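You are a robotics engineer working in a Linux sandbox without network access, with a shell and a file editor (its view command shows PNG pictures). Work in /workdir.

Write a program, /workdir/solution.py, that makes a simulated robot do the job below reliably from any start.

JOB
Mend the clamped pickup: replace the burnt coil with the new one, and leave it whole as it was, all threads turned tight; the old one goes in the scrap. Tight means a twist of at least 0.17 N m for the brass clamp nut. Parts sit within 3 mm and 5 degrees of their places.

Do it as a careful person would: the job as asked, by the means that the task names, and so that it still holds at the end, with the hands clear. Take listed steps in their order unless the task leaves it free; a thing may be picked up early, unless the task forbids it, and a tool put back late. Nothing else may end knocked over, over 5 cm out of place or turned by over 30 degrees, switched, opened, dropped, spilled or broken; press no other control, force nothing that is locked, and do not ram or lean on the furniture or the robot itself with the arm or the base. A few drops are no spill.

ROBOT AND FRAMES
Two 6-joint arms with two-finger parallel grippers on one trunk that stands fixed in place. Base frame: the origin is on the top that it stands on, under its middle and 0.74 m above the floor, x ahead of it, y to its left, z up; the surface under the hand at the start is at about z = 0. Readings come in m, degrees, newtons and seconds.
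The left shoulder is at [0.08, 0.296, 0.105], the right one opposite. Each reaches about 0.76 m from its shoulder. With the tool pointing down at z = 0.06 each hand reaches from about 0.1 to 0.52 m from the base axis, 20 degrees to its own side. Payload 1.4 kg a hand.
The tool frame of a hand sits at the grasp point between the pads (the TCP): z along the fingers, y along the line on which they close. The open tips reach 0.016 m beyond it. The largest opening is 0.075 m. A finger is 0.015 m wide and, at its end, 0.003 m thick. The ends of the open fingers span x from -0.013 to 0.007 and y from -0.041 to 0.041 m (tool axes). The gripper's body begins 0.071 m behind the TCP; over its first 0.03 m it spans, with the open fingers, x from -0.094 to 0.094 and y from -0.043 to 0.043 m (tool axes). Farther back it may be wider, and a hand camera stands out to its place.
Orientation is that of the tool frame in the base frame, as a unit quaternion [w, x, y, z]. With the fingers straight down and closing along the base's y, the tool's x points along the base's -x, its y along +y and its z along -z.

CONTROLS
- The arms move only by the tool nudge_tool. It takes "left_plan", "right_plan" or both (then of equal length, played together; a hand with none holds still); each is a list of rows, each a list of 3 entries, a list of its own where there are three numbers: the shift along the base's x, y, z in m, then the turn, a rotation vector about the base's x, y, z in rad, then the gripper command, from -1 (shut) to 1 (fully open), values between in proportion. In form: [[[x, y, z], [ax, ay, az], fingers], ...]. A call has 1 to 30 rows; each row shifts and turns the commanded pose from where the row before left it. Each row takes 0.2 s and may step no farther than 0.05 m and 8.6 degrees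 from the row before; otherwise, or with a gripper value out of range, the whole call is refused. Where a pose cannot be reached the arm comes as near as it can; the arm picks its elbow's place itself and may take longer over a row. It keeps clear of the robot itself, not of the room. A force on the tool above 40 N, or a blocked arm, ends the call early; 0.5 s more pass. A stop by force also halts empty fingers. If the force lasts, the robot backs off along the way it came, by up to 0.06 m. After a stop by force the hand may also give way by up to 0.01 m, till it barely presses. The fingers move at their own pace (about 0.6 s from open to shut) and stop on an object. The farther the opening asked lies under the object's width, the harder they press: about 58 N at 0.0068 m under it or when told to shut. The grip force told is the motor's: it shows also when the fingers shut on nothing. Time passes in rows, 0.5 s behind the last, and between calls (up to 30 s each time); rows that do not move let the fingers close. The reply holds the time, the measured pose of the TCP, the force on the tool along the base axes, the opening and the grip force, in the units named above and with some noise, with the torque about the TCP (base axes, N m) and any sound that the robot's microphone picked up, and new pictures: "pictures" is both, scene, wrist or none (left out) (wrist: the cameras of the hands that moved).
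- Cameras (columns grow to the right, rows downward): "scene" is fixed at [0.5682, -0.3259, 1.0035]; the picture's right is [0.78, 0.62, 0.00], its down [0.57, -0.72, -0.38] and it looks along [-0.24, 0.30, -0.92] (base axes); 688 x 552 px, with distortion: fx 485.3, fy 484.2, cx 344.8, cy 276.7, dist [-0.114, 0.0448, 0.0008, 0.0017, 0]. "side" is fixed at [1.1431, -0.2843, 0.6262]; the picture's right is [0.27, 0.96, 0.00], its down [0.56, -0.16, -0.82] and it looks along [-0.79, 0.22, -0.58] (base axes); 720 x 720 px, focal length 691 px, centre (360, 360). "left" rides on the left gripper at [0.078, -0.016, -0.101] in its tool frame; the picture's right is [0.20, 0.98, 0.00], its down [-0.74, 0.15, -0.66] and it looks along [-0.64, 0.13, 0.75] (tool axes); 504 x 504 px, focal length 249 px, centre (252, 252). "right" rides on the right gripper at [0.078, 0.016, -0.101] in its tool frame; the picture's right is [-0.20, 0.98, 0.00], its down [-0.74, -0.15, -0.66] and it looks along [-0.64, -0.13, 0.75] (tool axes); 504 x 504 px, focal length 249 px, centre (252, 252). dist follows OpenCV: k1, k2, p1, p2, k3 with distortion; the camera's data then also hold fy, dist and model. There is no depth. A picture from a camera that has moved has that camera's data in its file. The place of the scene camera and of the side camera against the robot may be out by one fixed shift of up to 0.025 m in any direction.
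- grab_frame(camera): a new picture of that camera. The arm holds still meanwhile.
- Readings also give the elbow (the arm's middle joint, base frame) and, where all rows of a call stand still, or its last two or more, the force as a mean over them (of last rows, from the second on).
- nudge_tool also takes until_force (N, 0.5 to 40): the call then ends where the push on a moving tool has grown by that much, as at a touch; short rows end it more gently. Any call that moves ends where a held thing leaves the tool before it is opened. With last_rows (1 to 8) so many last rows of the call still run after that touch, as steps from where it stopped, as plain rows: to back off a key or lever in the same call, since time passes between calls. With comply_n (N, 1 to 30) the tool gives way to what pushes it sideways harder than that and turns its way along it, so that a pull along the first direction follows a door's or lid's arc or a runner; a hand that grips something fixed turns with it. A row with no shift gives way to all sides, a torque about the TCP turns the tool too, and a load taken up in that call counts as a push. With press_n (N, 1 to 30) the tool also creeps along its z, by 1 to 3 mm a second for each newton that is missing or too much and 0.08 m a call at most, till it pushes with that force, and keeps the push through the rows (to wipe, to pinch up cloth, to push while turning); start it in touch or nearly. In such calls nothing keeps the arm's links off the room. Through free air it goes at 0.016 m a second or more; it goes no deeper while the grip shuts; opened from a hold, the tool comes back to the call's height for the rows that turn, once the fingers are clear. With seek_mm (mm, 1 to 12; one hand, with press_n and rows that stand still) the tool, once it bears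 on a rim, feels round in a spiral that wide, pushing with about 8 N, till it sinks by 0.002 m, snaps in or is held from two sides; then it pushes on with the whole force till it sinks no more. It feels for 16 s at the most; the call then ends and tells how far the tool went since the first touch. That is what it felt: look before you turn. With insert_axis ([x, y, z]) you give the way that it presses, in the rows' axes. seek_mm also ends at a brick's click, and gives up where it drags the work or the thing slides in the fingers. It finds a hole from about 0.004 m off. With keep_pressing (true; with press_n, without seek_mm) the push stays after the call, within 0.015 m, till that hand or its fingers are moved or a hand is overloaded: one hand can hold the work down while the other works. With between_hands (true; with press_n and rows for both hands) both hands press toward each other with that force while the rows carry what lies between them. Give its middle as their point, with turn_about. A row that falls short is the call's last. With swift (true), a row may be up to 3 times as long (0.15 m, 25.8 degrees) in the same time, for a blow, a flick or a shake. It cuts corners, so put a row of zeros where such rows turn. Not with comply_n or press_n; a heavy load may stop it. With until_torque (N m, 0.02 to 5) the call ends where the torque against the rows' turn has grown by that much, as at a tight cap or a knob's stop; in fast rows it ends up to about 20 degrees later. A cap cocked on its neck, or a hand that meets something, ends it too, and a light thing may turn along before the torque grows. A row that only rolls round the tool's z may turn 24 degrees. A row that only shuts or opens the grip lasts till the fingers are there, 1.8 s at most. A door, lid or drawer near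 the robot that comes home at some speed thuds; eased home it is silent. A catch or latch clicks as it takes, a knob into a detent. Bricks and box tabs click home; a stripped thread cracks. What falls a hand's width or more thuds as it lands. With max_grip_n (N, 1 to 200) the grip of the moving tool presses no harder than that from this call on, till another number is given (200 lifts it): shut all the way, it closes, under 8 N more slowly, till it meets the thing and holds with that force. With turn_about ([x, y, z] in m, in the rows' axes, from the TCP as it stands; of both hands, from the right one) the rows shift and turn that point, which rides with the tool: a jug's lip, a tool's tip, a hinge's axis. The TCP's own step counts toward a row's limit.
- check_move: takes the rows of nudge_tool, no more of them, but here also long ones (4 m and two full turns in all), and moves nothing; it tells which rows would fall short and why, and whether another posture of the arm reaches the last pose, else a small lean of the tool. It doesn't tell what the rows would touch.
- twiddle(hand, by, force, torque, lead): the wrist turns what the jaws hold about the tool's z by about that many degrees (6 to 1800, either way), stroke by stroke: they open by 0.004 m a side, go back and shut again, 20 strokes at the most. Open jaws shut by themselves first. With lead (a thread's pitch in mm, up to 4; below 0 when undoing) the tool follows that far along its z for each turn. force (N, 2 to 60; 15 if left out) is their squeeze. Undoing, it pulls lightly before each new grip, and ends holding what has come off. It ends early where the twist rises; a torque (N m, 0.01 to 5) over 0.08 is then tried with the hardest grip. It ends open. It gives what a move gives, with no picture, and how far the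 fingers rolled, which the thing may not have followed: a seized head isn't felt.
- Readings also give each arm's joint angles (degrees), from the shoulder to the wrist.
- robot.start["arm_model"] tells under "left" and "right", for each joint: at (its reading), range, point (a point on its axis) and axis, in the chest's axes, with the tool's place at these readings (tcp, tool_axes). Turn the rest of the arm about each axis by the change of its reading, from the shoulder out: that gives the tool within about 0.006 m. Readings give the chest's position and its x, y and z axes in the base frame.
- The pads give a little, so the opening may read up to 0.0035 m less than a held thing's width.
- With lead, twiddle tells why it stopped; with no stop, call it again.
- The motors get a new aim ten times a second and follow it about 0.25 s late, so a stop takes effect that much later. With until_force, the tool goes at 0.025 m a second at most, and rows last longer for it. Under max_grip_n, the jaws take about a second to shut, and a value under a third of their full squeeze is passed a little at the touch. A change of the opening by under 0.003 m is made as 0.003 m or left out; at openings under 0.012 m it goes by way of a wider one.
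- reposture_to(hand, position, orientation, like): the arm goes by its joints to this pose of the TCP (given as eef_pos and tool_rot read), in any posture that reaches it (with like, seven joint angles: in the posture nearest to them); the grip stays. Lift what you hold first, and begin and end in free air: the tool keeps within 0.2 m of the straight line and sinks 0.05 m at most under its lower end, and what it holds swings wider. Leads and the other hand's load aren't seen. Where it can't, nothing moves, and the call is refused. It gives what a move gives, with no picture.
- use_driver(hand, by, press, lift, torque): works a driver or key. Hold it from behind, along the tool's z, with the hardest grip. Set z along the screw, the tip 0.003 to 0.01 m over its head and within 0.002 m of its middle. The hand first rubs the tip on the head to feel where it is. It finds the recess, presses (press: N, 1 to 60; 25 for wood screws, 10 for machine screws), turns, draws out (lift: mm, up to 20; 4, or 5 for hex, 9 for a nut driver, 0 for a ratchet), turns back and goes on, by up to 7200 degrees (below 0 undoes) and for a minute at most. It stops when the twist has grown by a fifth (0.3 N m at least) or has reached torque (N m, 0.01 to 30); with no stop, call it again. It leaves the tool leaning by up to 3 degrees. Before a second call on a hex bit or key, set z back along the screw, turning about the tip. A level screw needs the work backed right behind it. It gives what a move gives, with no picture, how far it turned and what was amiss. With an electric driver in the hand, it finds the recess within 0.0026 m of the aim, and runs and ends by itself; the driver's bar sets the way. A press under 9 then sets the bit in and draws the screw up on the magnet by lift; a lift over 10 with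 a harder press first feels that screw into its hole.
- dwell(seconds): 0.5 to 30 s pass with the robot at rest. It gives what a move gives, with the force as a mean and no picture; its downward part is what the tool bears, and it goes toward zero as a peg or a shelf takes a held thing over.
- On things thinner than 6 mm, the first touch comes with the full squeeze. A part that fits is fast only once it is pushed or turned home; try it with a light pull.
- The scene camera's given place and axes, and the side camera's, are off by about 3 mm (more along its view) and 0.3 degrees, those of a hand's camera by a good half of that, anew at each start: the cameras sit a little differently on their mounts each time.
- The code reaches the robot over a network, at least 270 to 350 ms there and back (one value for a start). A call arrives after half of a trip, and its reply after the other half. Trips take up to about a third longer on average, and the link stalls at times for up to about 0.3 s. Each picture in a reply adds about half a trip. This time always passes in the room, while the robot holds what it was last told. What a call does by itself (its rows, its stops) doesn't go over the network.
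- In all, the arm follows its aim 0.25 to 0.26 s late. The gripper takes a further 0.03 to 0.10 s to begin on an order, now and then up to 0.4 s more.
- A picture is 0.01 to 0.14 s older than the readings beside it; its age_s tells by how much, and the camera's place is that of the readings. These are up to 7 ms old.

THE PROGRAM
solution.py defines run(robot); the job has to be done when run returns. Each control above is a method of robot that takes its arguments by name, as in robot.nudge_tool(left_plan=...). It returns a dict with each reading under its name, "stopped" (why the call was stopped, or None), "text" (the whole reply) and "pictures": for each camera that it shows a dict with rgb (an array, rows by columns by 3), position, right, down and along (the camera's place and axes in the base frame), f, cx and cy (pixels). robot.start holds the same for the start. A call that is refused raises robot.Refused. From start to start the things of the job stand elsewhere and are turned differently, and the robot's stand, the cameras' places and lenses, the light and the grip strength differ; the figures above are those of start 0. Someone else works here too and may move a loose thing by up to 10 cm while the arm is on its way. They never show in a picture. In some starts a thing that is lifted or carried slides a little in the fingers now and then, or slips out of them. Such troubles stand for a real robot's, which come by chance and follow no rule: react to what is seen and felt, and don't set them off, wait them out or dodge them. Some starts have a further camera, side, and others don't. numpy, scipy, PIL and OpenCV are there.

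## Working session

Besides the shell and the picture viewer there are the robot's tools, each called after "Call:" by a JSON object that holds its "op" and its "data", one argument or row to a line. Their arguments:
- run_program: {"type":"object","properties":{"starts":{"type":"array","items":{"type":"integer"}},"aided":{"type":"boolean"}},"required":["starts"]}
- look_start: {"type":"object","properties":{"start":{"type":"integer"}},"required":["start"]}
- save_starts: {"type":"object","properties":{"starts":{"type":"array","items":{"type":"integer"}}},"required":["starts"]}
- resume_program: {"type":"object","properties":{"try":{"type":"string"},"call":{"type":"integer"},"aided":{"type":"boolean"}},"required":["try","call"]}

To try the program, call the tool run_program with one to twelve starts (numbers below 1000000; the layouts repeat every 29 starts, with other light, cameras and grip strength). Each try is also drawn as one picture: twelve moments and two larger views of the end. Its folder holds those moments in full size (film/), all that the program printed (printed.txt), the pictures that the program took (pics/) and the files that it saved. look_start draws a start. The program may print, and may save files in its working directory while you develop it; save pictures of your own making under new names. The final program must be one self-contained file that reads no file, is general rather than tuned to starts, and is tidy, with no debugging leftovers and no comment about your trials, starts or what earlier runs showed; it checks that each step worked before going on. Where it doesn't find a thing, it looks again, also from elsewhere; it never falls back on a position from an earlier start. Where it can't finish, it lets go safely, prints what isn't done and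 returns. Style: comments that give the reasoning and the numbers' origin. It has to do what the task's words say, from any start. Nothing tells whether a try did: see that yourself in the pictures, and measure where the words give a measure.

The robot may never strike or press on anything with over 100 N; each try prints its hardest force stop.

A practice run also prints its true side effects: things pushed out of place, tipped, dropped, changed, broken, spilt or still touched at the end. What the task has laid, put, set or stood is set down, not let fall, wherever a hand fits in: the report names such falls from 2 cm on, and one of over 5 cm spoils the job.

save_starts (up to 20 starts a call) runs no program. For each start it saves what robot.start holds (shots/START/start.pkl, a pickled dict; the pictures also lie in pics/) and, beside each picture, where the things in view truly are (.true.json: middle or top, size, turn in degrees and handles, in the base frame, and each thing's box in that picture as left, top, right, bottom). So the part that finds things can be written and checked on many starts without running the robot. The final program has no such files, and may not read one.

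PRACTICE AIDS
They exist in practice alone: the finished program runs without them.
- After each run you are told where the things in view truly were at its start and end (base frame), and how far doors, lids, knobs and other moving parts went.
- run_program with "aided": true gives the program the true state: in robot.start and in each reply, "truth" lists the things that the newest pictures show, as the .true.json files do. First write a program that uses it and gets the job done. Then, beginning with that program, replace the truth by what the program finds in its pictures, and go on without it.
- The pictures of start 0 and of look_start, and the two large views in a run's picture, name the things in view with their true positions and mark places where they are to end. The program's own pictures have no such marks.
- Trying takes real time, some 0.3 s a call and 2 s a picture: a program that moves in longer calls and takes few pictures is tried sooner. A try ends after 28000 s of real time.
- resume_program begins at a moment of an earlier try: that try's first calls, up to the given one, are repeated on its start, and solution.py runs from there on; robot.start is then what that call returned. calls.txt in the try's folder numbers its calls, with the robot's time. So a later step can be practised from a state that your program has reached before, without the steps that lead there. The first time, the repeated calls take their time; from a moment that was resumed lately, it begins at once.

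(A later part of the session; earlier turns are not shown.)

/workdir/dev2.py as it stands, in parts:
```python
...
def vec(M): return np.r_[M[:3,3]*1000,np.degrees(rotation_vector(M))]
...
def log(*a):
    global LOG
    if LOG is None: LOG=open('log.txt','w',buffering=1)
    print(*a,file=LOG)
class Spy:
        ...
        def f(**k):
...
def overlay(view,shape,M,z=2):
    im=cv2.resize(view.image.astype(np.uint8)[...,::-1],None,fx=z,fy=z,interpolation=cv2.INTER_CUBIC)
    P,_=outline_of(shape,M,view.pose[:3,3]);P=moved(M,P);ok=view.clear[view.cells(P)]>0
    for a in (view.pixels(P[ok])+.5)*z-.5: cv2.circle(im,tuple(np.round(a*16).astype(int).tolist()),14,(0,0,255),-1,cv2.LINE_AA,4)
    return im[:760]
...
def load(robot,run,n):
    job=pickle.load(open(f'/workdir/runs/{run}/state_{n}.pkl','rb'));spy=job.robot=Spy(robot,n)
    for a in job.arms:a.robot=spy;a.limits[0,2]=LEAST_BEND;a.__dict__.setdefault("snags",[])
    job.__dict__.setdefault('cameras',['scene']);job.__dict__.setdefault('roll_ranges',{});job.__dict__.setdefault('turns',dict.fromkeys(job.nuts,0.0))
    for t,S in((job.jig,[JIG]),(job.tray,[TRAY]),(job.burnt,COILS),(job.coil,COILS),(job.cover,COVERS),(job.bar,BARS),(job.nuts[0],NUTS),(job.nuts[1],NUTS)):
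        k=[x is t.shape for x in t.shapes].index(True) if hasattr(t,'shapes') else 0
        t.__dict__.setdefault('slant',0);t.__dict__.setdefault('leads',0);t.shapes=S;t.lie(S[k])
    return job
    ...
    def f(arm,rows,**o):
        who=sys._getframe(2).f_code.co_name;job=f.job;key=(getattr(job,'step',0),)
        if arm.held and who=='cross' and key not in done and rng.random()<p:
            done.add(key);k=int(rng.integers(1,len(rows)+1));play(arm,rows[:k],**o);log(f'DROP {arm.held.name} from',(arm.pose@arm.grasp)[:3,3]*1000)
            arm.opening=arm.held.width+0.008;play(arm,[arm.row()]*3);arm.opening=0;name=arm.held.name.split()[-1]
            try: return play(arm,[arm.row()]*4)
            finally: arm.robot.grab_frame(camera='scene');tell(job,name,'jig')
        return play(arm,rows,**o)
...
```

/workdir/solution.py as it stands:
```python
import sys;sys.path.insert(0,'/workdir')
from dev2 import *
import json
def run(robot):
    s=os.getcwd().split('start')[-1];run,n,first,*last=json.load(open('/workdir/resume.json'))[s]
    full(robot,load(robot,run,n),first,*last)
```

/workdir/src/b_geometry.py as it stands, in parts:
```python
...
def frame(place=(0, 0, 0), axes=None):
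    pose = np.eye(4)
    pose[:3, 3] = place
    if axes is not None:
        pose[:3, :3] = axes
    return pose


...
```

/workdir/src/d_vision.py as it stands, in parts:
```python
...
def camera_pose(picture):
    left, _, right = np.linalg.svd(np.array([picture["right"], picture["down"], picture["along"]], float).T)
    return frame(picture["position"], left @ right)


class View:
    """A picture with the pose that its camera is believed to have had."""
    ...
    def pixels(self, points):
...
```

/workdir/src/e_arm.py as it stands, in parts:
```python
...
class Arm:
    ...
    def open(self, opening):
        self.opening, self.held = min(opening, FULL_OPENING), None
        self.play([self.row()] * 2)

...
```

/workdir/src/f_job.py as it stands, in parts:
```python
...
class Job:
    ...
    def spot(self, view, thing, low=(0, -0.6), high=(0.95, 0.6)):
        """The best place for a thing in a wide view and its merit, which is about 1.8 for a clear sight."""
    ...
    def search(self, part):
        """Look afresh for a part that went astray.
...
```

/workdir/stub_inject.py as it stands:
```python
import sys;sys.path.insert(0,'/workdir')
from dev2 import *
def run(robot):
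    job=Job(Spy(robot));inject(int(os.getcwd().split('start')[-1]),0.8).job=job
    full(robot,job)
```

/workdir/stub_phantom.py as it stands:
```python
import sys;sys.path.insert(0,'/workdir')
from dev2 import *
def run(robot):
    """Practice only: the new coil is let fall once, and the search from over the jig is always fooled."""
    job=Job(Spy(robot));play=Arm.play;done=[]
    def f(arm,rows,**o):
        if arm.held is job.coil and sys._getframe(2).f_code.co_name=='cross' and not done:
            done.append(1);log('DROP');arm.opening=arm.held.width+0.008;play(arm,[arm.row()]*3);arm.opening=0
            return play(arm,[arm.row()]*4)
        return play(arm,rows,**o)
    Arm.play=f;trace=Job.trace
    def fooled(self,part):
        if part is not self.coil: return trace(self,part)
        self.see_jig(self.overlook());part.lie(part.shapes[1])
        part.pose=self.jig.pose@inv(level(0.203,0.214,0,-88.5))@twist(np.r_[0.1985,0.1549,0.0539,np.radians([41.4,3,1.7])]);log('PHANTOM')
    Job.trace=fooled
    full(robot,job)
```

Call:
{"op": "resume_program", "data": {
  "try": "054_start232",
  "call": 929,
  "aided": true
}}

```text
start 232: the program ran to its end; ended at 1827 s after 30 calls; force stops 0; side effects: none; picture: runs/056_start232/film.png
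truly, at the start (base frame, m): potting jig middle [0.134, -0.131, 0.033], turned -43.0 degrees; magnet plate middle [0.134, -0.131, 0.028], turned -43.0 degrees; new coil middle [0.553, -0.064, 0.016], turned 44.0 degrees; cream pickup cover middle [0.134, -0.131, 0.034], turned -43.0 degrees; blue clamp bar middle [0.134, -0.131, 0.048], turned -43.0 degrees; brass clamp nut middle [0.089, -0.089, 0.059], turned -43.0 degrees; brass clamp nut middle [0.18, -0.173, 0.059], turned -43.0 degrees; scrap top [0.713, 0.106, 0.004], turned -20.0 degrees; pickup leaflet middle [0.382, 0.344, 0.133], turned -3.0 degrees; coil board middle [0.454, -0.003, 0.005], turned 9.0 degrees; scrap tray middle [0.713, 0.106, 0.013], turned -20.0 degrees
truly, at the end (base frame, m): potting jig middle [0.134, -0.131, 0.033], turned -44.0 degrees; magnet plate middle [0.134, -0.131, 0.028], turned -44.0 degrees; cream pickup cover middle [0.135, -0.13, 0.034], turned -44.0 degrees; blue clamp bar middle [0.135, -0.131, 0.047], turned -44.0 degrees; brass clamp nut middle [0.09, -0.088, 0.058], turned -102.0 degrees; brass clamp nut middle [0.179, -0.174, 0.058], turned -29.0 degrees; burnt coil middle [0.718, 0.101, 0.011], turned -107.0 degrees; scrap top [0.713, 0.106, 0.004], turned -20.0 degrees; pickup leaflet middle [0.382, 0.344, 0.133], turned -3.0 degrees; coil board middle [0.455, -0.003, 0.005], turned 9.0 degrees; scrap tray middle [0.713, 0.106, 0.013], turned -20.0 degrees
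done
```

```bash
cd /workdir && tail -32 runs/056_start232/log.txt | cut -c1-260; cp stub_phantom.py solution.py
```

```text
[931] cross<go_home<make_way t=1774.9 r p=[ 235.4 -299.8  201.2] F=[0.1, 0.5, -2.3] M=[0.01, -0.01, 0.05] w=0.0464 j7=-0.6 el=108.0 E=[ -45.1 -299.2  337.9] lead=[ 0.8  0.4 -0.8]
[932] cross<go_home<make_way t=1777.8 r p=[ 399.  -297.8  113.9] F=[-0.8, -0.4, 0.7] M=[0.01, 0.03, -0.04] w=0.0464 j7=0.7 el=77.2 E=[ 189.  -298.9  344.9] lead=[ 1.3  0.6 -2.3]
[935] cross<travel<clasp t=1781.4 l p=[230.7 264.7 198.7] F=[1.8, -0.8, 1.9] M=[0.0, -0.01, 0.03] w=0.0519 j7=-0.1 el=108.6 E=[-44.2 321.2 337.1] lead=[-1.2 -0.9  0.8]
[936] cross<travel<clasp t=1785.0 l p=[283.8 -44.1  68.5] F=[-0.5, -0.9, 1.3] M=[0.02, 0.01, 0.02] w=0.0519 j7=-29.3 el=59.9 E=[157.9 129.  301.2] lead=[ 0.2 -0.4 -0.8]
   [937] see burnt coil 1.02 at [293.5 -53.8   2.5] yaw 92.7 tilt 2.6
[939] settle<clasp<take t=1787.8 l p=[293.2 -51.8  39. ] F=[-0.5, -1.2, 0.6] M=[0.0, 0.02, 0.0] w=0.0519 j7=-28.3 el=66.0 E=[161.  129.9 301.1] lead=[ 0.   0.3 -0. ]
   [940] see burnt coil 0.98 at [293.4 -54.1   1.7] yaw 93.1 tilt 3.8
[941] settle<clasp<take t=1790.0 l p=[293.8 -50.8  26.4] F=[-0.3, -4.0, 13.6] M=[0.1, -0.3, -0.08] w=0.0519 j7=-27.8 el=71.2 E=[159.  135.1 304.9] lead=[-0.8  0.1 -6.9]
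[942] settle<clasp<take t=1791.2 l p=[293.8 -50.8  26.8] F=[-3.0, 1.8, 5.0] M=[0.02, -0.2, -0.01] w=0.0519 j7=-27.8 el=71.2 E=[159.  135.1 304.9] lead=[-0.8  0.1 -3.3]
[943] shut<clasp<take t=1793.5 l p=[294.  -51.4  23.8] F=[-0.8, 0.5, 0.6] M=[-0.01, 0.0, 0.02] w=0.0293 j7=-27.8 el=70.7 E=[160.9 133.1 302.9] lead=[-1.   0.7 -0.3]
[944] lift<take<fetch t=1795.0 l p=[294.6 -52.4  33.1] F=[-1.6, 3.4, -1.8] M=[-0.03, 0.0, -0.01] w=0.0293 j7=-27.9 el=68.2 E=[162.1 133.1 303.1] lead=[-1.4  1.1 -0.2]
   [945] held burnt coil 0.75 at [294.3 -55.5  13.2] yaw 94.0 tilt 4.5
[947] cross<travel<scrap t=1802.5 l p=[632.  133.2  98.8] F=[7.5, -3.5, -0.3] M=[0.02, 0.04, 0.0] w=0.0293 j7=-85.4 el=37.7 E=[279.1 215.9 258.1] lead=[1.8 0.3 3.8]
   [948] held burnt coil 0.74 at [640.2 128.9  80.8] yaw 74.3 tilt 29.0
   [948] see scrap tray 1.07 at [723.4  96.7  14.1] yaw 160.9 tilt 3.3
[949] check left hand would fall short: row 1, 2 (row 1: the arm can't take that pose from this posture; short by 0.01 m and 46.0 degrees; another posture of the arm reaches the last pose)
[951] cross<travel<scrap t=1808.1 l p=[708.7 103.1  93.5] F=[7.5, -2.5, -0.1] M=[-0.06, 0.02, -0.02] w=0.0293 j7=-87.2 el=44.6 E=[286.9 210.8 244. ] lead=[ 2.7 -0.   6.9]
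   [952] held burnt coil 0.72 at [722.4  97.2  79.9] yaw 73.0 tilt 49.9
   [952] see scrap tray 0.91 at [716.2  97.1  15.5] yaw 160.7 tilt 5.2
[953] settle<scrap<attempt t=1810.5 l p=[702.6 102.9  83.9] F=[7.5, -3.1, -1.9] M=[0.0, 0.01, 0.03] w=0.0293 j7=-87.2 el=51.8 E=[281.  211.9 253.9] lead=[2.5 0.3 6. ]
[954] touch_down<scrap<attempt t=1813.5 l p=[703.6 103.2  60.5] F=[0.5, -0.2, 1.3] M=[-0.01, 0.07, 0.0] w=0.0293 j7=-87.4 el=55.8 E=[282.8 211.9 251. ] lead=[1.4 0.3 0.6]
[955] open<let_go<scrap t=1815.0 l p=[703.5 103.3  59.9] F=[-4.0, 2.5, -0.6] M=[-0.01, 0.02, -0.01] w=0.0523 j7=-87.5 el=55.8 E=[282.8 211.9 251. ] lead=[1.5 0.2 1.2]
[956] let_go<scrap<attempt t=1817.2 l p=[681.5 110.9 121. ] F=[1.3, -0.2, -1.3] M=[-0.06, -0.02, -0.06] w=0.0523 j7=-87.6 el=60.6 E=[257.  221.8 286. ] lead=[-1.1  0.7  2.3]
   [957] see scrap tray 0.91 at [717.   98.2  16.5] yaw 160.7 tilt 4.7
      area 0.8141447368421052
      truth potting jig [0.134, -0.131, 0.033] -44.0 0 [0.16, 0.07, 0.066]
=== state 957 12 scrapping the burnt coil
[958] cross<go_home<withdraw t=1824.2 l p=[231.5 263.2 203. ] F=[1.6, -0.2, 0.8] M=[-0.04, -0.04, -0.02] w=0.0523 j7=-0.2 el=107.7 E=[-43.  322.9 337. ] lead=[-0.6  0.5 -0.4]
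[959] cross<go_home<withdraw t=1827.1 l p=[388.9 219.7 123.7] F=[0.6, -0.1, 0.2] M=[0.03, -0.01, -0.01] w=0.0523 j7=12.0 el=75.5 E=[184.9 273.2 346.1] lead=[-0.4  0.  -1.7]
```

Call:
{"op": "run_program", "data": {
  "starts": [233],
  "aided": true
}}

```text
start 233: the program ran to its end; ended at 1808 s after 905 calls; force stops 0; side effects: none; picture: runs/057_start233/film.png
truly, at the start (base frame, m): potting jig middle [0.194, 0.048, 0.033], turned -51.0 degrees; magnet plate middle [0.194, 0.048, 0.028], turned -51.0 degrees; new coil middle [0.391, -0.051, 0.013], turned 60.0 degrees; cream pickup cover middle [0.194, 0.048, 0.034], turned -51.0 degrees; blue clamp bar middle [0.194, 0.048, 0.048], turned -51.0 degrees; brass clamp nut middle [0.155, 0.096, 0.059], turned -51.0 degrees; brass clamp nut middle [0.234, 0.0, 0.059], turned -51.0 degrees; scrap top [0.788, 0.058, 0.004], turned 19.0 degrees; pickup leaflet middle [0.367, 0.342, 0.133], turned -1.0 degrees; coil board middle [0.53, -0.005, 0.005], turned 0.0 degrees
truly, at the end (base frame, m): potting jig middle [0.194, 0.048, 0.033], turned -51.0 degrees; magnet plate middle [0.195, 0.049, 0.028], turned -51.0 degrees; new coil middle [0.195, 0.048, 0.031], turned -51.0 degrees; cream pickup cover middle [0.194, 0.05, 0.034], turned -51.0 degrees; blue clamp bar middle [0.195, 0.049, 0.047], turned -51.0 degrees; brass clamp nut middle [0.155, 0.097, 0.058], turned -92.0 degrees; brass clamp nut middle [0.233, 0.0, 0.058], turned -119.0 degrees; burnt coil middle [0.769, 0.052, 0.011], turned -108.0 degrees; scrap top [0.788, 0.058, 0.004], turned 19.0 degrees; pickup leaflet middle [0.367, 0.342, 0.133], turned -1.0 degrees; coil board middle [0.53, -0.005, 0.005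], turned 0.0 degrees
Trying again: the new coil slipped out of the fingers.
Trying again: the new coil is not where it was.
done
```

```bash
cd /workdir && grep -c "leant on" runs/057_start233/log.txt; python3 - <<'E'
import re
m=0
for l in open('/workdir/runs/057_start233/log.txt'):
    g=re.search(r'E=\[\s*(\S+)\s+(\S+)\s+(\S+?)\s*\]',l)
    if g: m=max(m,abs(float(g.group(2))))
print('max elbow y',m)
E
grep -n "PHANTOM\|DROP\|MISHAP" runs/057_start233/log.txt; tail -22 runs/057_start233/log.txt | cut -c1-250; cp stub_inject.py solution.py
```

```text
0
max elbow y 414.0
316:DROP
319:      MISHAP the new coil slipped out of the fingers
324:PHANTOM
327:      MISHAP the new coil is not where it was
[887] f<settle<clasp t=1769.5 l p=[350.5  31.6  19. ] F=[-0.6, 0.6, 0.7] M=[0.04, 0.01, -0.04] w=0.052 j7=-6.1 el=70.3 E=[206.9 165.  298.9] lead=[ 0.8  0.1 -2. ]
[888] f<settle<clasp t=1770.8 l p=[349.7  33.   17.8] F=[3.8, -3.3, 1.8] M=[-0.06, 0.03, -0.03] w=0.052 j7=-6.1 el=70.9 E=[206.  165.2 298.9] lead=[ 0.3 -0.4 -0.7]
[889] f<settle<clasp t=1772.0 l p=[349.4  32.2  18.4] F=[-0.8, 0.5, -0.3] M=[-0.03, 0.03, 0.0] w=0.052 j7=-6.1 el=71.2 E=[205.  165.9 300.1] lead=[ 0.2 -0.1  0.1]
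[890] f<shut<clasp t=1774.3 l p=[350.3  32.1  19.3] F=[2.0, -2.6, 2.2] M=[-0.01, 0.0, 0.03] w=0.0292 j7=-6.0 el=71.4 E=[204.9 166.1 300.9] lead=[-0.7 -0.  -0.8]
[891] f<lift<take t=1776.2 l p=[351.   30.8  32.5] F=[-0.8, -0.1, -2.2] M=[-0.03, -0.03, 0.02] w=0.0292 j7=-6.0 el=69.1 E=[203.9 167.  302.2] lead=[-0.4  0.9  2.1]
   [892] held burnt coil 0.68 at [362.6  27.5  13.1] yaw 129.8 tilt 0.7
[894] f<cross<travel t=1783.5 l p=[712.3  72.5 113.2] F=[0.9, -0.5, 0.2] M=[0.01, 0.04, 0.0] w=0.0292 j7=-70.1 el=41.5 E=[285.9 202.1 241. ] lead=[ 4.  -1.2  2.5]
   [895] held burnt coil 0.66 at [735.4  69.3 111.8] yaw 79.5 tilt 59.8
   [895] see scrap tray 0.80 at [801.3  66.3   1.3] yaw 19.3 tilt 1.2
[897] f<cross<travel t=1787.6 l p=[757.8  59.8  93.1] F=[-1.9, 0.2, 0.7] M=[0.0, 0.04, -0.01] w=0.0292 j7=-86.6 el=39.3 E=[303.9 196.4 202. ] lead=[2.5 0.4 2.3]
   [898] held burnt coil 0.61 at [780.1  56.8  96.1] yaw 71.6 tilt 70.7
   [898] see scrap tray 1.03 at [801.8  68.    0.5] yaw 19.3 tilt 1.2
[899] f<settle<scrap t=1790.7 l p=[757.6  62.3  77.1] F=[1.7, -0.5, 0.7] M=[0.03, 0.08, 0.0] w=0.0292 j7=-86.6 el=41.3 E=[305.2 196.2 200.1] lead=[1.8 1.1 2.5]
[900] f<touch_down<scrap t=1794.3 l p=[755.4  64.3  46.3] F=[-1.4, 0.3, 0.1] M=[-0.03, 0.02, -0.02] w=0.0292 j7=-86.6 el=45.9 E=[306.9 195.1 194.9] lead=[0. 0. 0.] stopped in row 11 (left hand): the force on the tool changed by as much as was asked; 
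[901] f<open<let_go t=1795.8 l p=[755.5  64.1  46.4] F=[-2.8, 1.2, 1.1] M=[0.01, 0.06, 0.03] w=0.0524 j7=-86.6 el=45.9 E=[306.9 195.  194. ] lead=[-0.1  0.2 -0.1]
[902] f<let_go<scrap t=1798.1 l p=[725.6  73.1  93.7] F=[4.2, -1.1, -1.5] M=[0.0, -0.01, -0.04] w=0.0524 j7=-86.6 el=62.9 E=[280.1 205.1 252. ] lead=[-1.4  0.8 -0.1]
   [903] see scrap tray 0.88 at [800.9  64.9   1.5] yaw 19.1 tilt 0.8
      area 0.8400493421052632
      truth potting jig [0.194, 0.048, 0.033] -51.0 0 [0.16, 0.07, 0.066]
=== state 903 12 scrapping the burnt coil
[904] f<cross<go_home t=1805.0 l p=[233.2 264.7 201.7] F=[0.3, -0.3, 0.9] M=[-0.01, -0.03, -0.02] w=0.0524 j7=-0.6 el=107.6 E=[-41.  321.  338.9] lead=[-2.4 -0.8 -1.2]
[905] f<cross<go_home t=1807.9 l p=[385.9 218.6 133.6] F=[-2.8, 1.2, -0.7] M=[0.02, -0.02, -0.06] w=0.0524 j7=12.0 el=73.7 E=[184.  273.1 347. ] lead=[-1.   0.3 -0.9]
```

Call:
{"op": "run_program", "data": {
  "starts": [24,7,1,17],
  "aided": true
}}

```text
start 24: the program ran to its end; ended at 2002 s after 1004 calls; force stops 0; side effects: none; picture: runs/058_start24/film.png
truly, at the start (base frame, m): potting jig middle [0.176, 0.144, 0.033], turned -7.0 degrees; magnet plate middle [0.176, 0.144, 0.028], turned -7.0 degrees; new coil middle [0.233, -0.167, 0.016], turned -96.0 degrees; cream pickup cover middle [0.176, 0.144, 0.034], turned -7.0 degrees; blue clamp bar middle [0.176, 0.144, 0.048], turned -7.0 degrees; brass clamp nut middle [0.114, 0.151, 0.059], turned -7.0 degrees; brass clamp nut middle [0.237, 0.136, 0.059], turned -7.0 degrees; scrap top [0.37, -0.342, 0.004], turned -106.0 degrees; scrap tray middle [0.37, -0.342, 0.013], turned -106.0 degrees; blue cloth middle [0.366, 0.543, 0.019], its own corners [[0.316, 0.53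, 0.001], [0.378, 0.455, 0.001], [0.385, 0.476, 0.063], [0.406, 0.681, 0.001]], 24% lying open; coil board middle [0.297, -0.076, 0.005], turned -84.0 degrees; pickup leaflet middle [0.623, 0.065, 0.133], turned -81.0 degrees; grey t-shirt middle [0.115, 0.556, 0.041], its own corners (two of the hem, then the upper outer ends) [[-0.021, 0.6, 0.002], [0.115, 0.574, 0.001], [0.029, 0.479, 0.003], [0.045, 0.635, 0.001]], the middle of its top edge [0.254, 0.547, 0.009], 13% lying open
truly, at the end (base frame, m): potting jig middle [0.174, 0.144, 0.033], turned -6.0 degrees; magnet plate middle [0.175, 0.143, 0.028], turned -6.0 degrees; cream pickup cover middle [0.175, 0.142, 0.034], turned -6.0 degrees; blue clamp bar middle [0.173, 0.143, 0.047], turned -6.0 degrees; brass clamp nut middle [0.113, 0.15, 0.058], turned 151.0 degrees; brass clamp nut middle [0.236, 0.137, 0.058], turned -47.0 degrees; burnt coil middle [0.384, -0.319, 0.011], turned 78.0 degrees; scrap top [0.37, -0.342, 0.004], turned -106.0 degrees; scrap tray middle [0.37, -0.342, 0.013], turned -106.0 degrees; blue cloth middle [0.366, 0.543, 0.019], its own corners [[0.316, 0.53, 0.001], [0.378, 0.455, 0.001], [0.385, 0.476, 0.063], [0.406, 0.681, 0.001]], 24% lying open; coil board middle [0.297, -0.076, 0.005], turned -84.0 degrees; pickup leaflet middle [0.704, 0.081, 0.133], turned -90.0 degrees; grey t-shirt middle [0.115, 0.556, 0.041], its own corners (two of the hem, then the upper outer ends) [[-0.021, 0.6, 0.002], [0.115, 0.574, 0.001], [0.029, 0.479, 0.003], [0.045, 0.635, 0.001]], the middle of its top edge [0.254, 0.547, 0.009], 13% lying open
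Trying again: the clamp nut slipped out of the fingers.
Trying again: the clamp nut slipped out of the fingers.
Trying again: the clamp bar slipped out of the fingers.
Trying again: the cover slipped out of the fingers.
Trying again: the new coil slipped out of the fingers.
Trying again: the clamp bar slipped out of the fingers.
Trying again: the clamp nut slipped out of the fingers.
Trying again: the clamp nut slipped out of the fingers.
Trying again: the clamp nut is not where it was.
Trying again: the left hand was stopped on its way.
Trying again: the burnt coil slipped out of the fingers.
done

start 7: the program ran to its end; ended at 2618 s after 1502 calls; force stops 0; side effects: pk burnt was dropped, not set down; picture: runs/058_start7/film.png
truly, at the start (base frame, m): potting jig middle [0.199, -0.118, 0.033], turned 41.0 degrees; magnet plate middle [0.199, -0.118, 0.028], turned 41.0 degrees; new coil middle [0.333, -0.003, 0.007], turned 120.0 degrees; cream pickup cover middle [0.199, -0.118, 0.034], turned 41.0 degrees; blue clamp bar middle [0.199, -0.118, 0.048], turned 41.0 degrees; brass clamp nut middle [0.152, -0.158, 0.059], turned 41.0 degrees; brass clamp nut middle [0.246, -0.078, 0.059], turned 41.0 degrees; scrap top [0.8, 0.07, 0.004], turned 3.0 degrees; pickup leaflet middle [0.404, 0.333, 0.133], turned -7.0 degrees; coil board middle [0.54, -0.001, 0.005], turned 8.0 degrees
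truly, at the end (base frame, m): potting jig middle [0.198, -0.118, 0.033], turned 40.0 degrees; magnet plate middle [0.198, -0.118, 0.028], turned 40.0 degrees; cream pickup cover middle [0.198, -0.117, 0.034], turned 41.0 degrees; blue clamp bar middle [0.2, -0.118, 0.047], turned 40.0 degrees; brass clamp nut middle [0.151, -0.157, 0.058], turned -145.0 degrees; brass clamp nut middle [0.246, -0.078, 0.058], turned 109.0 degrees; burnt coil middle [0.059, -0.017, 0.007], turned 80.0 degrees; scrap top [0.8, 0.07, 0.004], turned 3.0 degrees; pickup leaflet middle [0.404, 0.333, 0.133], turned -7.0 degrees; coil board middle [0.54, -0.001, 0.005], turned 8.0 degrees
Trying again: the clamp nut slipped out of the fingers.
Trying again: the clamp nut slipped out of the fingers.
Trying again: the clamp bar slipped out of the fingers.
Trying again: the fingers missed the clamp bar.
Trying again: the burnt coil slipped out of the fingers.
Trying again: the cover slipped out of the fingers.
Trying again: the clamp bar slipped out of the fingers.
Trying again: the fingers missed the clamp bar.
Trying again: the fingers missed the clamp bar.
Trying again: the clamp nut slipped out of the fingers.
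Trying again: the clamp nut slipped out of the fingers.
Trying again: the burnt coil does not hold still in the pictures.
Trying again: the burnt coil slipped out of the fingers.
Trying again: the burnt coil is out of reach.
Trying again: the burnt coil is out of reach.
Trying again: the burnt coil is out of reach.
Trying again: the burnt coil is out of reach.
Trying again: the burnt coil is out of reach.
Trying again: the burnt coil is out of reach.
Trying again: the burnt coil is out of reach.
FAILED scrapping the burnt coil Mishap('the burnt coil is out of reach')

start 1: the program ran to its end; ended at 2172 s after 1158 calls; force stops 0; side effects: none; picture: runs/058_start1/film.png
truly, at the start (base frame, m): potting jig middle [0.194, 0.048, 0.033], turned -51.0 degrees; magnet plate middle [0.194, 0.048, 0.028], turned -51.0 degrees; new coil middle [0.391, -0.051, 0.013], turned 60.0 degrees; cream pickup cover middle [0.194, 0.048, 0.034], turned -51.0 degrees; blue clamp bar middle [0.194, 0.048, 0.048], turned -51.0 degrees; brass clamp nut middle [0.155, 0.096, 0.059], turned -51.0 degrees; brass clamp nut middle [0.234, 0.0, 0.059], turned -51.0 degrees; scrap top [0.788, 0.058, 0.004], turned 19.0 degrees; pickup leaflet middle [0.367, 0.343, 0.133], turned -1.0 degrees; coil board middle [0.53, -0.005, 0.005], turned 0.0 degrees; scrap tray middle [0.788, 0.058, 0.013], turned 19.0 degrees
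truly, at the end (base frame, m): potting jig middle [0.194, 0.049, 0.033], turned -51.0 degrees; magnet plate middle [0.195, 0.049, 0.028], turned -51.0 degrees; new coil middle [0.195, 0.049, 0.031], turned -51.0 degrees; cream pickup cover middle [0.195, 0.05, 0.034], turned -51.0 degrees; blue clamp bar middle [0.195, 0.05, 0.047], turned -51.0 degrees; brass clamp nut middle [0.156, 0.098, 0.058], turned -175.0 degrees; brass clamp nut middle [0.233, 0.001, 0.058], turned -127.0 degrees; burnt coil middle [0.777, 0.047, 0.011], turned 54.0 degrees; scrap top [0.788, 0.058, 0.004], turned 19.0 degrees; pickup leaflet middle [0.367, 0.343, 0.133], turned -1.0 degrees; coil board middle [0.53, -0.005, 0.005], turned 0.0 degrees
Trying again: the clamp nut slipped out of the fingers.
Trying again: the clamp nut slipped out of the fingers.
Trying again: the cover slipped out of the fingers.
Trying again: the new coil slipped out of the fingers.
Trying again: the fingers missed the new coil.
Trying again: the cover slipped out of the fingers.
Trying again: the clamp bar slipped out of the fingers.
Trying again: the clamp nut slipped out of the fingers.
Trying again: the clamp nut slipped out of the fingers.
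Trying again: the burnt coil slipped out of the fingers.
done

start 17: the program ran to its end; ended at 2503 s after 1190 calls; force stops 0; side effects: none; picture: runs/058_start17/film.png
truly, at the start (base frame, m): potting jig middle [0.266, -0.18, 0.033], turned -23.0 degrees; magnet plate middle [0.266, -0.18, 0.028], turned -23.0 degrees; new coil middle [0.403, -0.053, 0.016], turned 124.0 degrees; cream pickup cover middle [0.266, -0.18, 0.034], turned -23.0 degrees; blue clamp bar middle [0.266, -0.18, 0.048], turned -23.0 degrees; brass clamp nut middle [0.209, -0.155, 0.059], turned -23.0 degrees; brass clamp nut middle [0.323, -0.204, 0.059], turned -23.0 degrees; scrap top [0.78, 0.054, 0.004], turned 0.0 degrees; pickup leaflet middle [0.398, 0.34, 0.133], turned -6.0 degrees; coil board middle [0.528, 0.004, 0.005], turned 1.0 degrees; scrap tray middle [0.78, 0.054, 0.013], turned 0.0 degrees
truly, at the end (base frame, m): potting jig middle [0.265, -0.18, 0.033], turned -23.0 degrees; magnet plate middle [0.266, -0.179, 0.028], turned -24.0 degrees; cream pickup cover middle [0.266, -0.179, 0.034], turned 156.0 degrees; blue clamp bar middle [0.265, -0.179, 0.047], turned -24.0 degrees; brass clamp nut middle [0.209, -0.155, 0.058], turned -58.0 degrees; brass clamp nut middle [0.322, -0.204, 0.058], turned 42.0 degrees; burnt coil middle [0.785, 0.074, 0.022], turned -106.0 degrees; scrap top [0.78, 0.054, 0.004], turned 0.0 degrees; pickup leaflet middle [0.398, 0.34, 0.133], turned -6.0 degrees; coil board middle [0.528, 0.004, 0.005], turned 1.0 degrees; scrap tray middle [0.78, 0.054, 0.013], turned 0.0 degrees
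Trying again: the clamp nut slipped out of the fingers.
Trying again: the clamp bar slipped out of the fingers.
Trying again: the cover slipped out of the fingers.
Trying again: the burnt coil slipped out of the fingers.
Trying again: the new coil slipped out of the fingers.
Trying again: the right hand cannot get at the cover.
Trying again: the cover slipped out of the fingers.
Trying again: the right hand cannot get at the cover.
Trying again: the fingers missed the cover.
Trying again: the cover is not where it was.
Trying again: the clamp bar slipped out of the fingers.
Trying again: the clamp nut slipped out of the fingers.
Trying again: the fingers missed the clamp nut.
Trying again: the fingers missed the clamp nut.
Trying again: the fingers missed the clamp nut.
Trying again: the burnt coil slipped out of the fingers.
done
```

```bash
cd /workdir && grep -c "leant on" runs/058_start*/log.txt; grep -n "DROP\|MISHAP" runs/058_start7/log.txt | tail -14; n=$(grep -n "DROP burnt" runs/058_start7/log.txt | tail -1 | cut -d: -f1); sed -n "$((n-12)),$((n+14))p" runs/058_start7/log.txt | cut -c1-250; echo; tail -26 runs/058_start17/log.txt | cut -c1-250
```

```text
runs/058_start1/log.txt:0
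runs/058_start17/log.txt:0
runs/058_start24/log.txt:0
runs/058_start7/log.txt:0
632:      MISHAP the clamp nut slipped out of the fingers
836:DROP clamp nut from [264.4 -23.8  93.1]
842:      MISHAP the clamp nut slipped out of the fingers
1281:      MISHAP the burnt coil does not hold still in the pictures
1325:DROP burnt coil from [171.4  -1.6  78.2]
1331:      MISHAP the burnt coil slipped out of the fingers
1371:      MISHAP the burnt coil is out of reach
1401:      MISHAP the burnt coil is out of reach
1439:      MISHAP the burnt coil is out of reach
1469:      MISHAP the burnt coil is out of reach
1506:      MISHAP the burnt coil is out of reach
1536:      MISHAP the burnt coil is out of reach
1573:      MISHAP the burnt coil is out of reach
1603:      MISHAP the burnt coil is out of reach
[1218] f<settle<clasp t=2407.7 l p=[134.3 -85.7  67.4] F=[-0.8, 2.9, -0.3] M=[0.0, -0.05, -0.01] w=0.035 j7=-45.5 el=87.9 E=[ 66.8 168.2 343.9] lead=[-3.5 -0.6 -0.6]
[1219] f<settle<clasp t=2409.0 l p=[133.1 -86.3  65.5] F=[-0.7, 3.2, -0.9] M=[-0.03, -0.03, 0.04] w=0.035 j7=-45.6 el=86.9 E=[ 66.9 165.1 342. ] lead=[-3.9  0.5 -0.4]
   [1220] see burnt coil SIDE 0.96 at [131.5 -89.4  -1.3] yaw 45.2 tilt 13.0
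[1221] f<settle<clasp t=2412.3 l p=[135.3 -78.4  28.9] F=[-0.6, -2.2, -0.2] M=[0.05, 0.02, 0.03] w=0.035 j7=-50.1 el=106.9 E=[ 72.  199.9 357.1] lead=[-4. -1.  1.]
[1222] f<settle<clasp t=2413.5 l p=[134.5 -79.2  29.3] F=[0.7, 0.2, -0.8] M=[0.02, 0.02, 0.0] w=0.035 j7=-50.1 el=106.7 E=[ 72.  199.9 357.1] lead=[-3.4 -1.6  1.9]
[1223] f<settle<clasp t=2414.8 l p=[134.8 -80.5  30.6] F=[0.3, -1.9, -0.2] M=[0.03, 0.01, 0.02] w=0.035 j7=-49.9 el=106.6 E=[ 72.  199.9 357.1] lead=[-3.1 -1.   1.6]
[1224] f<clasp<take t=2416.3 l p=[135.3 -80.9  28.7] F=[-0.3, 0.7, 0.2] M=[-0.03, 0.09, -0.04] w=0.035 j7=-49.8 el=107.1 E=[ 72.  199.9 357.1] lead=[0. 0. 0.] stopped in row 3 (left hand): the force on the tool changed by as much as was asked; the co
[1225] f<clasp<take t=2417.5 l p=[135.3 -81.3  29.9] F=[-0.2, 1.0, -0.3] M=[0.0, 0.01, 0.01] w=0.035 j7=-49.8 el=106.9 E=[ 72.  199.9 357.1] lead=[-0.   0.4  0.8]
[1226] f<shut<clasp t=2419.6 l p=[134.7 -81.2  30.1] F=[0.4, 1.3, -0.2] M=[-0.03, -0.01, 0.0] w=0.0125 j7=-49.6 el=106.8 E=[ 71.9 200.9 357. ] lead=[0.6 0.3 0.6]
[1227] f<lift<take t=2421.4 l p=[134.7 -81.2  43.4] F=[-0.3, -0.4, -1.9] M=[-0.01, -0.01, -0.05] w=0.0125 j7=-49.6 el=104.7 E=[ 71.  204.  357.9] lead=[-0.   0.   2.7]
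   [1228] held burnt coil SIDE 0.36 at [131.2 -90.9  11.8] yaw 45.3 tilt 13.1
[1231] f<cross<travel t=2427.2 l p=[184.6  11.7 105.7] F=[2.7, -2.7, 0.3] M=[0.02, -0.04, -0.05] w=0.0125 j7=-15.3 el=96.5 E=[106.  235.1 362. ] lead=[-0.7 -0.6  2. ]
DROP burnt coil from [171.4  -1.6  78.2]
[1232] f<cross<travel t=2428.7 l p=[184.5  12.  105.4] F=[1.1, -2.7, 0.8] M=[-0.01, -0.03, -0.04] w=0.0215 j7=-15.2 el=96.7 E=[106.  235.1 362. ] lead=[-0.6 -0.9  2.3]
[1233] f<cross<travel t=2430.7 l p=[183.5  10.8 107.8] F=[-0.2, -0.6, -0.2] M=[-0.02, 0.0, -0.01] w=0.0 j7=-15.2 el=96.2 E=[106.  235.1 362. ] lead=[ 0.4  0.3 -0.1]
      truth potting jig [0.198, -0.118, 0.033] 40.0 0 [0.16, 0.07, 0.066]
      truth burnt coil [0.059, -0.017, 0.007] 80.0 0 [0.079, 0.03, 0.013]
      truth coil board [0.54, -0.001, 0.005] 8.0 0 [0.26, 0.22, 0.009]
      MISHAP the burnt coil slipped out of the fingers
[1235] f<open<clear_hands t=2432.8 l p=[183.1  11.1 107.6] F=[1.6, -1.6, 0.5] M=[0.02, 0.02, -0.01] w=0.0465 j7=-15.1 el=96.3 E=[106.  235.1 362. ] lead=[0.8 0.  0.1]
[1236] f<cross<go_home t=2437.1 l p=[233.7 262.4 201. ] F=[0.5, -0.5, 1.3] M=[-0.01, -0.02, 0.01] w=0.0465 j7=-0.3 el=108.0 E=[-42.  321.2 338. ] lead=[-0.7  0.7 -0.5]
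[1237] f<cross<go_home t=2439.9 l p=[387.4 219.9 128.3] F=[-3.0, 0.2, -1.3] M=[0.01, -0.01, 0.0] w=0.0465 j7=11.9 el=74.3 E=[185.1 273.  346.2] lead=[0.2 0.4 0.7]
[1239] f<cross<travel t=2443.1 r p=[ 236.7 -299.5  199.1] F=[-0.9, -0.3, -1.4] M=[0.0, -0.01, 0.0] w=0.0459 j7=0.1 el=108.4 E=[ -44.  -299.8  338. ] lead=[-0.8  0.2  0.2]
[1240] f<cross<travel t=2446.2 r p=[ 188.7 -104.4  129.7] F=[-1.3, -1.7, -1.7] M=[0.0, 0.02, -0.04] w=0.0459 j7=-12.2 el=105.2 E=[  65.1 -292.   369.1] lead=[ 0.8 -0.5 -0.8]
   [1241] see jig 0.67 at [ 185.  -118.4   -0.4] yaw 39.7 tilt 0.2
   [1241] see burnt coil 0.96 at [ 44.1 -17.    0.1] yaw 79.6 tilt 2.7
[1242] f<cross<go_home t=2458.6 r p=[ 237.4 -298.9  200.2] F=[0.3, -0.1, 1.0] M=[0.02, -0.02, 0.04] w=0.0459 j7=-0.5 el=108.1 E=[ -44.1 -299.9  338.1] lead=[-0.5 -1.  -0.6]

[1169] check left hand would fall short: row 1, 2 (row 1: the arm is stretched; short by 0.014 m and 47.0 degrees; another posture of the arm reaches the last pose)
[1171] f<cross<travel t=2444.6 l p=[739.   57.3 105.5] F=[-7.0, 3.7, -1.6] M=[0.0, 0.02, 0.0] w=0.0292 j7=-87.3 el=32.4 E=[300.  191.9 207.1] lead=[ 2.1 -1.8  0.8]
DROP burnt coil from [750.6  51.9  95.8]
[1172] f<cross<travel t=2446.2 l p=[739.6  56.6 105.7] F=[0.8, -0.6, -0.3] M=[-0.02, 0.03, 0.01] w=0.0382 j7=-87.7 el=32.4 E=[300.  191.9 207.1] lead=[ 1.5 -1.1  0.6]
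[1173] f<cross<travel t=2448.8 l p=[740.4  56.3 104.5] F=[-1.1, 0.3, -1.3] M=[-0.04, 0.02, 0.02] w=0.0 j7=-87.8 el=33.3 E=[300.  191.9 207.1] lead=[ 0.7 -0.8  1.8]
      truth potting jig [0.265, -0.18, 0.033] -23.0 0 [0.16, 0.07, 0.066]
      truth burnt coil [0.785, 0.074, 0.022] -106.0 17 [0.079, 0.03, 0.013]
      truth coil board [0.528, 0.004, 0.005] 1.0 0 [0.26, 0.22, 0.009]
      MISHAP the burnt coil slipped out of the fingers
[1175] f<open<clear_hands t=2450.9 l p=[741.5  56.5 109. ] F=[-0.1, 0.7, -0.1] M=[-0.03, 0.01, 0.02] w=0.0464 j7=-87.9 el=31.0 E=[301. 192. 204.] lead=[-0.4 -1.  -2.7]
[1176] f<cross<go_home t=2457.3 l p=[233.7 261.6 199.7] F=[0.3, -0.4, -0.6] M=[-0.03, -0.06, 0.0] w=0.0464 j7=0.4 el=108.2 E=[-40.9 323.1 338.1] lead=[-1.9  0.3 -1.7]
[1177] f<cross<go_home t=2460.1 l p=[387.5 219.9 130.5] F=[-3.6, 0.9, -0.9] M=[0.05, -0.07, 0.01] w=0.0464 j7=11.4 el=73.4 E=[186.9 273.1 344.9] lead=[-1.4 -0.5 -0. ]
[1179] f<cross<travel t=2463.3 r p=[ 238.  -299.4  200.5] F=[1.3, 0.4, 1.5] M=[-0.01, -0.02, -0.02] w=0.0461 j7=-0.1 el=107.9 E=[ -43.  -300.   339.1] lead=[-1.2 -0.4  2.1]
[1180] f<cross<travel t=2466.5 r p=[ 261.4 -177.5  126.1] F=[-2.6, -1.7, -0.4] M=[0.01, 0.04, -0.01] w=0.0461 j7=-5.4 el=103.4 E=[  79.9 -286.9  369.1] lead=[ 1.6 -0.5  2.3]
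   [1181] see jig 0.86 at [ 260.6 -178.    -0. ] yaw 157.2 tilt 0.1
   [1181] see burnt coil SIDE 0.53 at [452.6 -96.7   3. ] yaw -179.1 tilt 24.7
[1183] f<cross<travel t=2479.1 r p=[ 269.1 -177.   129.8] F=[1.6, 0.9, 1.5] M=[-0.02, -0.01, -0.04] w=0.0461 j7=-86.6 el=110.9 E=[  48.1 -311.   367. ] lead=[0.1 0.4 0.6]
   [1184] see jig 0.89 at [ 260.4 -178.7    0.4] yaw 157.0 tilt 0.3
   [1184] see burnt coil SIDE 0.00 at [ 260.4 -178.7   25.3] yaw 157.0 tilt 0.1
[1186] f<cross<travel t=2493.1 r p=[ 264.1 -175.3  126.4] F=[-2.2, -0.3, -0.7] M=[-0.05, -0.03, 0.03] w=0.0461 j7=72.7 el=109.7 E=[  54.2 -302.9  368.1] lead=[ 0.3 -0.9  1.6]
   [1187] see jig 0.86 at [ 261.  -179.2   -0.4] yaw 156.7 tilt 0.4
   [1187] see burnt coil SIDE 0.12 at [ 107.9 -375.7    3.3] yaw -130.1 tilt 38.4
      truth potting jig [0.265, -0.18, 0.033] -23.0 0 [0.16, 0.07, 0.066]
=== state 1188 12 scrapping the burnt coil
[1189] f<cross<go_home t=2500.2 r p=[ 236.  -301.6  201.1] F=[0.8, -0.3, 1.1] M=[-0.01, -0.04, -0.02] w=0.0461 j7=-0.1 el=107.8 E=[ -43.9 -299.2  338. ] lead=[0.6 1.1 1.1]
[1190] f<cross<go_home t=2503.0 r p=[ 398.6 -297.4  131.4] F=[-3.9, 0.1, -1.8] M=[-0.01, -0.03, -0.01] w=0.0461 j7=0.1 el=73.4 E=[ 189. -299.  346.] lead=[0.8 0.5 1.1]
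```

```bash
cd /workdir && n=$(grep -n "MISHAP the left hand was stopped" runs/058_start24/log.txt | tail -1 | cut -d: -f1); sed -n "$((n-16)),$((n+8))p" runs/058_start24/log.txt | cut -c1-420; ls runs/058_start17/dbg | tail -4; ls runs/058_start17/film
```

```text
[620] f<cross<travel t=1257.4 l p=[107.5 138.7  99.9] F=[1.3, -1.7, 1.2] M=[0.06, -0.04, -0.03] w=0.0236 j7=-19.7 el=124.7 E=[ 50.  359.2 356.9] lead=[1.1 2.2 0.8]
DROP clamp nut from [ 97.5 146.7  79.5]
[621] f<cross<travel t=1259.0 l p=[108.1 138.5  99.8] F=[-0.7, 1.7, -1.0] M=[0.01, -0.01, 0.02] w=0.0327 j7=-20.1 el=124.6 E=[ 50.  358.  356.9] lead=[0.5 2.4 0.9]
[622] f<cross<travel t=1261.5 l p=[108.5 138.2 100.1] F=[0.0, 1.5, -0.4] M=[-0.01, -0.03, -0.01] w=0.0 j7=-20.2 el=124.6 E=[ 50.  358.  356.9] lead=[0.1 2.7 0.6]
      truth potting jig [0.175, 0.144, 0.033] -6.0 0 [0.16, 0.07, 0.066]
      truth brass clamp nut [0.029, 0.173, 0.006] -35.0 0 [0.025, 0.025, 0.012]
      truth brass clamp nut [0.237, 0.137, 0.06] 95.0 0 [0.025, 0.025, 0.012]
      MISHAP the clamp nut slipped out of the fingers
[624] f<open<clear_hands t=1263.5 l p=[108.5 138.1 100.1] F=[-0.9, -0.6, 0.8] M=[-0.03, 0.01, 0.01] w=0.0467 j7=-20.2 el=124.6 E=[ 50.  358.  356.9] lead=[0.1 2.8 0.6]
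[626] f<cross<travel t=1266.5 l p=[173.3 136.5 128.9] F=[-1.1, 1.7, -1.0] M=[-0.02, -0.02, -0.02] w=0.0467 j7=-11.9 el=112.9 E=[ 45.  324.9 364. ] lead=[-1.2  1.7  0.7]
   [627] see jig 0.77 at [161.9 138.1  -0.2] yaw 173.2 tilt 0.3
   [627] see clamp nut SIDE 0.72 at [208.4 137.1  40.1] yaw 173.8 tilt 15.7
[630] f<cross<travel t=1277.2 l p=[208.1 146.  129.2] F=[0.3, -0.5, 1.2] M=[0.03, 0.05, -0.02] w=0.0346 j7=39.0 el=135.7 E=[-44.1 412.1 304. ] lead=[ 0.5  0.9 -0.4]
   [631] see clamp nut SIDE 0.47 at [182.8 132.9  54. ] yaw 175.0 tilt 9.9
      MISHAP the clamp nut is not where it was
[635] f<cross<travel t=1290.0 l p=[638.2  92.2 112.9] F=[-15.6, 6.1, 23.0] M=[0.22, -0.37, 0.28] w=0.046 j7=-24.1 el=29.4 E=[293.1 230.1 244.9] lead=[  7.4   5.6 -24.2]
      MISHAP the left hand was stopped on its way
[636] f<clear_hands<recover t=1291.4 l p=[632.9  93.8 111.2] F=[-2.9, 1.8, 13.7] M=[0.03, -0.13, 0.08] w=0.0464 j7=-24.1 el=33.9 E=[287.8 232.  253.9] lead=[  3.9   7.3 -11.3]
[638] f<cross<travel t=1298.0 l p=[178.  140.  118.6] F=[0.8, -1.9, 1.4] M=[-0.02, 0.02, -0.04] w=0.0467 j7=-12.0 el=114.8 E=[ 47.1 321.9 365.1] lead=[-0.3  2.9 -0.3]
   [639] see jig 0.76 at [161.3 138.1  -0.1] yaw 173.2 tilt 0.3
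   [639] see clamp nut 0.00 at [100.1 146.2  59.8] yaw 173.5 tilt 0.2
[641] f<cross<travel t=1307.9 l p=[172.9 130.2 133.3] F=[0.6, -2.2, 1.4] M=[-0.04, 0.04, 0.03] w=0.0467 j7=-89.4 el=120.0 E=[ 35.  369.1 352.1] lead=[-0.1  2.8 -0.4]
   [642] see jig 0.83 at [160.7 137.9   0.3] yaw 173.0 tilt 0.2
   [642] see clamp nut 0.98 at [ 19.1 169.2   4.9] yaw 180.0 tilt 2.3
[643] check left hand would fall short: row 3 (row 3: the arm would meet the robot's body; short by 0.019 m and 0.0 degrees; no clear posture reaches the last pose from here; it does with the tool turned by [13.0, -8.0, 1.0] degrees about the base axes)
1184_see_burntcoil.jpg
1184_see_jig.jpg
1187_see_burntcoil.jpg
1187_see_jig.jpg
00_0s.png
01_67s.png
02_219s.png
03_431s.png
04_635s.png
05_780s.png
06_1149s.png
07_1463s.png
08_1751s.png
09_2018s.png
10_2386s.png
11_2503s.png
```

```bash
cd /workdir && ls runs/058_start24/pics | sed -n '1,400p' | grep -n "63[0-9]_" ; sed -n '630,640p' runs/058_start24/calls.txt | cut -c1-160; ls runs/058_start24/state_*
```

```text
311:630_left.json
312:630_left.png
313:637_left.json
314:637_left.png
630 1277.2 s nudge_tool
631 1277.5 s grab_frame
632 1282.6 s grab_frame
633 1284.8 s check_move
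634 1285.5 s check_move
635 1290.0 s nudge_tool
636 1291.4 s nudge_tool
637 1291.7 s check_move
638 1298.0 s nudge_tool
639 1298.3 s grab_frame
640 1304.3 s check_move
runs/058_start24/state_1002.pkl
runs/058_start24/state_125.pkl
runs/058_start24/state_221.pkl
runs/058_start24/state_23.pkl
runs/058_start24/state_242.pkl
runs/058_start24/state_262.pkl
runs/058_start24/state_281.pkl
runs/058_start24/state_337.pkl
runs/058_start24/state_365.pkl
runs/058_start24/state_438.pkl
runs/058_start24/state_603.pkl
runs/058_start24/state_758.pkl
runs/058_start24/state_938.pkl
```

```bash
cd /workdir && ls runs/058_start24/pics | grep scene | tr '\n' ' '; cat rep241.py | head -40
```

```text
000_scene.json 000_scene.png 001_scene.json 001_scene.png 1015_scene.json 1015_scene.png 1042_scene.json 1042_scene.png 1056_scene.json 1056_scene.png 1061_scene.json 1061_scene.png 148_scene.json 148_scene.png 153_scene.json 153_scene.png 254_scene.json 254_scene.png 259_scene.json 259_scene.png 275_scene.json 275_scene.png 280_scene.json 280_scene.png 295_scene.json 295_scene.png 300_scene.json 300_scene.png 317_scene.json 317_scene.png 325_scene.json 325_scene.png 341_scene.json 341_scene.png 346_scene.json 346_scene.png 431_scene.json 431_scene.png 508_scene.json 508_scene.png 676_scene.json 676_scene.png 685_scene.json 685_scene.png 999_scene.json 999_scene.png import sys,json;sys.path.insert(0,'/workdir')
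from dev2 import *
class R: pass
r=R(); r.start=pickle.load(open('shots/241/start.pkl','rb'));r.n=0
Job.note=lambda *a:None
job=Job(r); arm=job.arm=job.arms[0]
d='runs/051_start241/pics/436_left'
pic=json.load(open(d+'.json'));pic['rgb']=cv2.imread(d+'.png')[...,::-1]
view=View(pic,camera_pose(pic))
job.fitted={}
truth=level(0.203,0.214,0,-88.5)
pose,match=locate(view,job.jig_shape(),truth,spread(12,6,3,5));print(match,vec(pose))
view=View(pic,truth@inv(pose)@view.pose)
arm.reply=dict(arm.reply);arm.reply['left_gripper_width']=0.0464
tool=view.pose@inv(arm.mount)
view.clear[BODY_ROW:]=0
for corners in arm.finger_outlines():
    roots=[corners[4]+[0.005,0,-0.025],corners[4]*[0,1,0]+[-0.07,0,-0.07],[-0.07,corners[0,1],-0.05]]
    view.blank(moved(tool,np.r_[corners,roots]))
arm.calibrated=True
job.jig.pose=truth
job.burnt.pose=level(0.209,0.018,0.009,-88);job.cover.pose=level(0.285,0.345,0,-43);job.bar.pose=level(0.344,0.195,0,-88)
job.nuts[0].pose=level(0.303,0.27);job.nuts[1].pose=level(0.287,0.193)
part=job.coil;part.astray=True
s0=Job.sighting
def s(self,*a,**k):
    p,m=s0(self,*a,**k);print('  ',a[2].upright,vec(p),round(m,2),'colour',round(colour_match(view,a[2],p),2));return p,m
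Job.sighting=s
rng=np.random.default_rng(int(sys.argv[1]) if len(sys.argv)>1 else 0)
base=view.pose
for k in range(6):
    view.pose=base@twist(rng.normal(0,1,6)*spread(1,1,.3,.3))
    job.see_jig(view)
    part.pose=job.jig.pose@part.seat
    ok=job.see_fallen(arm,view,part);print(ok,part.upright,vec(part.pose))
    if ok: cv2.imwrite('rep241.png',overlay(view,part.shape,part.pose))
```

```bash
cd /workdir && cat > leaf24.py <<'E'
import sys,json;sys.path.insert(0,'/workdir')
from dev2 import *
class R: start=None
d='runs/058_start24'
grabs=[int(l.split()[0]) for l in open(d+'/calls.txt') if 'grab_frame' in l]
pics=sorted((f[:-5] for f in os.listdir(d+'/pics') if f.endswith('.json') and 'true' not in f and not f.startswith('000')),key=lambda f:int(f.split('_')[0]))
print(len(grabs),len(pics));name=pics[grabs.index(632)];print(name)
Job.note=lambda *a:None
job=load(R(),'058_start24',603)
pic=json.load(open(f'{d}/pics/{name}.json'));pic['rgb']=cv2.imread(f'{d}/pics/{name}.png')[...,::-1]
view=View(pic,frame(job.scene_shift)@camera_pose(pic))
for nut in job.nuts: print(nut in job.fitted,nut.pose[:3,3])
nut=[n for n in job.nuts if n not in job.fitted][0];nut.astray=True;nut.pose=None
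pose,merit=job.spot(view,nut);print(vec(pose),merit,nut.upright)
cv2.imwrite('m_leaf.png',overlay(view,nut.shape,pose,2)[:1104] if False else cv2.circle(cv2.resize(pic['rgb'][...,::-1].copy(),None,fx=2,fy=2),tuple((2*view.pixels(pose[:3,3])).astype(int).tolist()),30,(0,0,255),2))
E
python3 leaf24.py
```

```text
197 197
685_scene
True [0.2 0.1 0.1]
False [0.1 0.1 0. ]
[639.8  84.7   0.1  -0.    0.   75.6] 1.504250613654532 True
```

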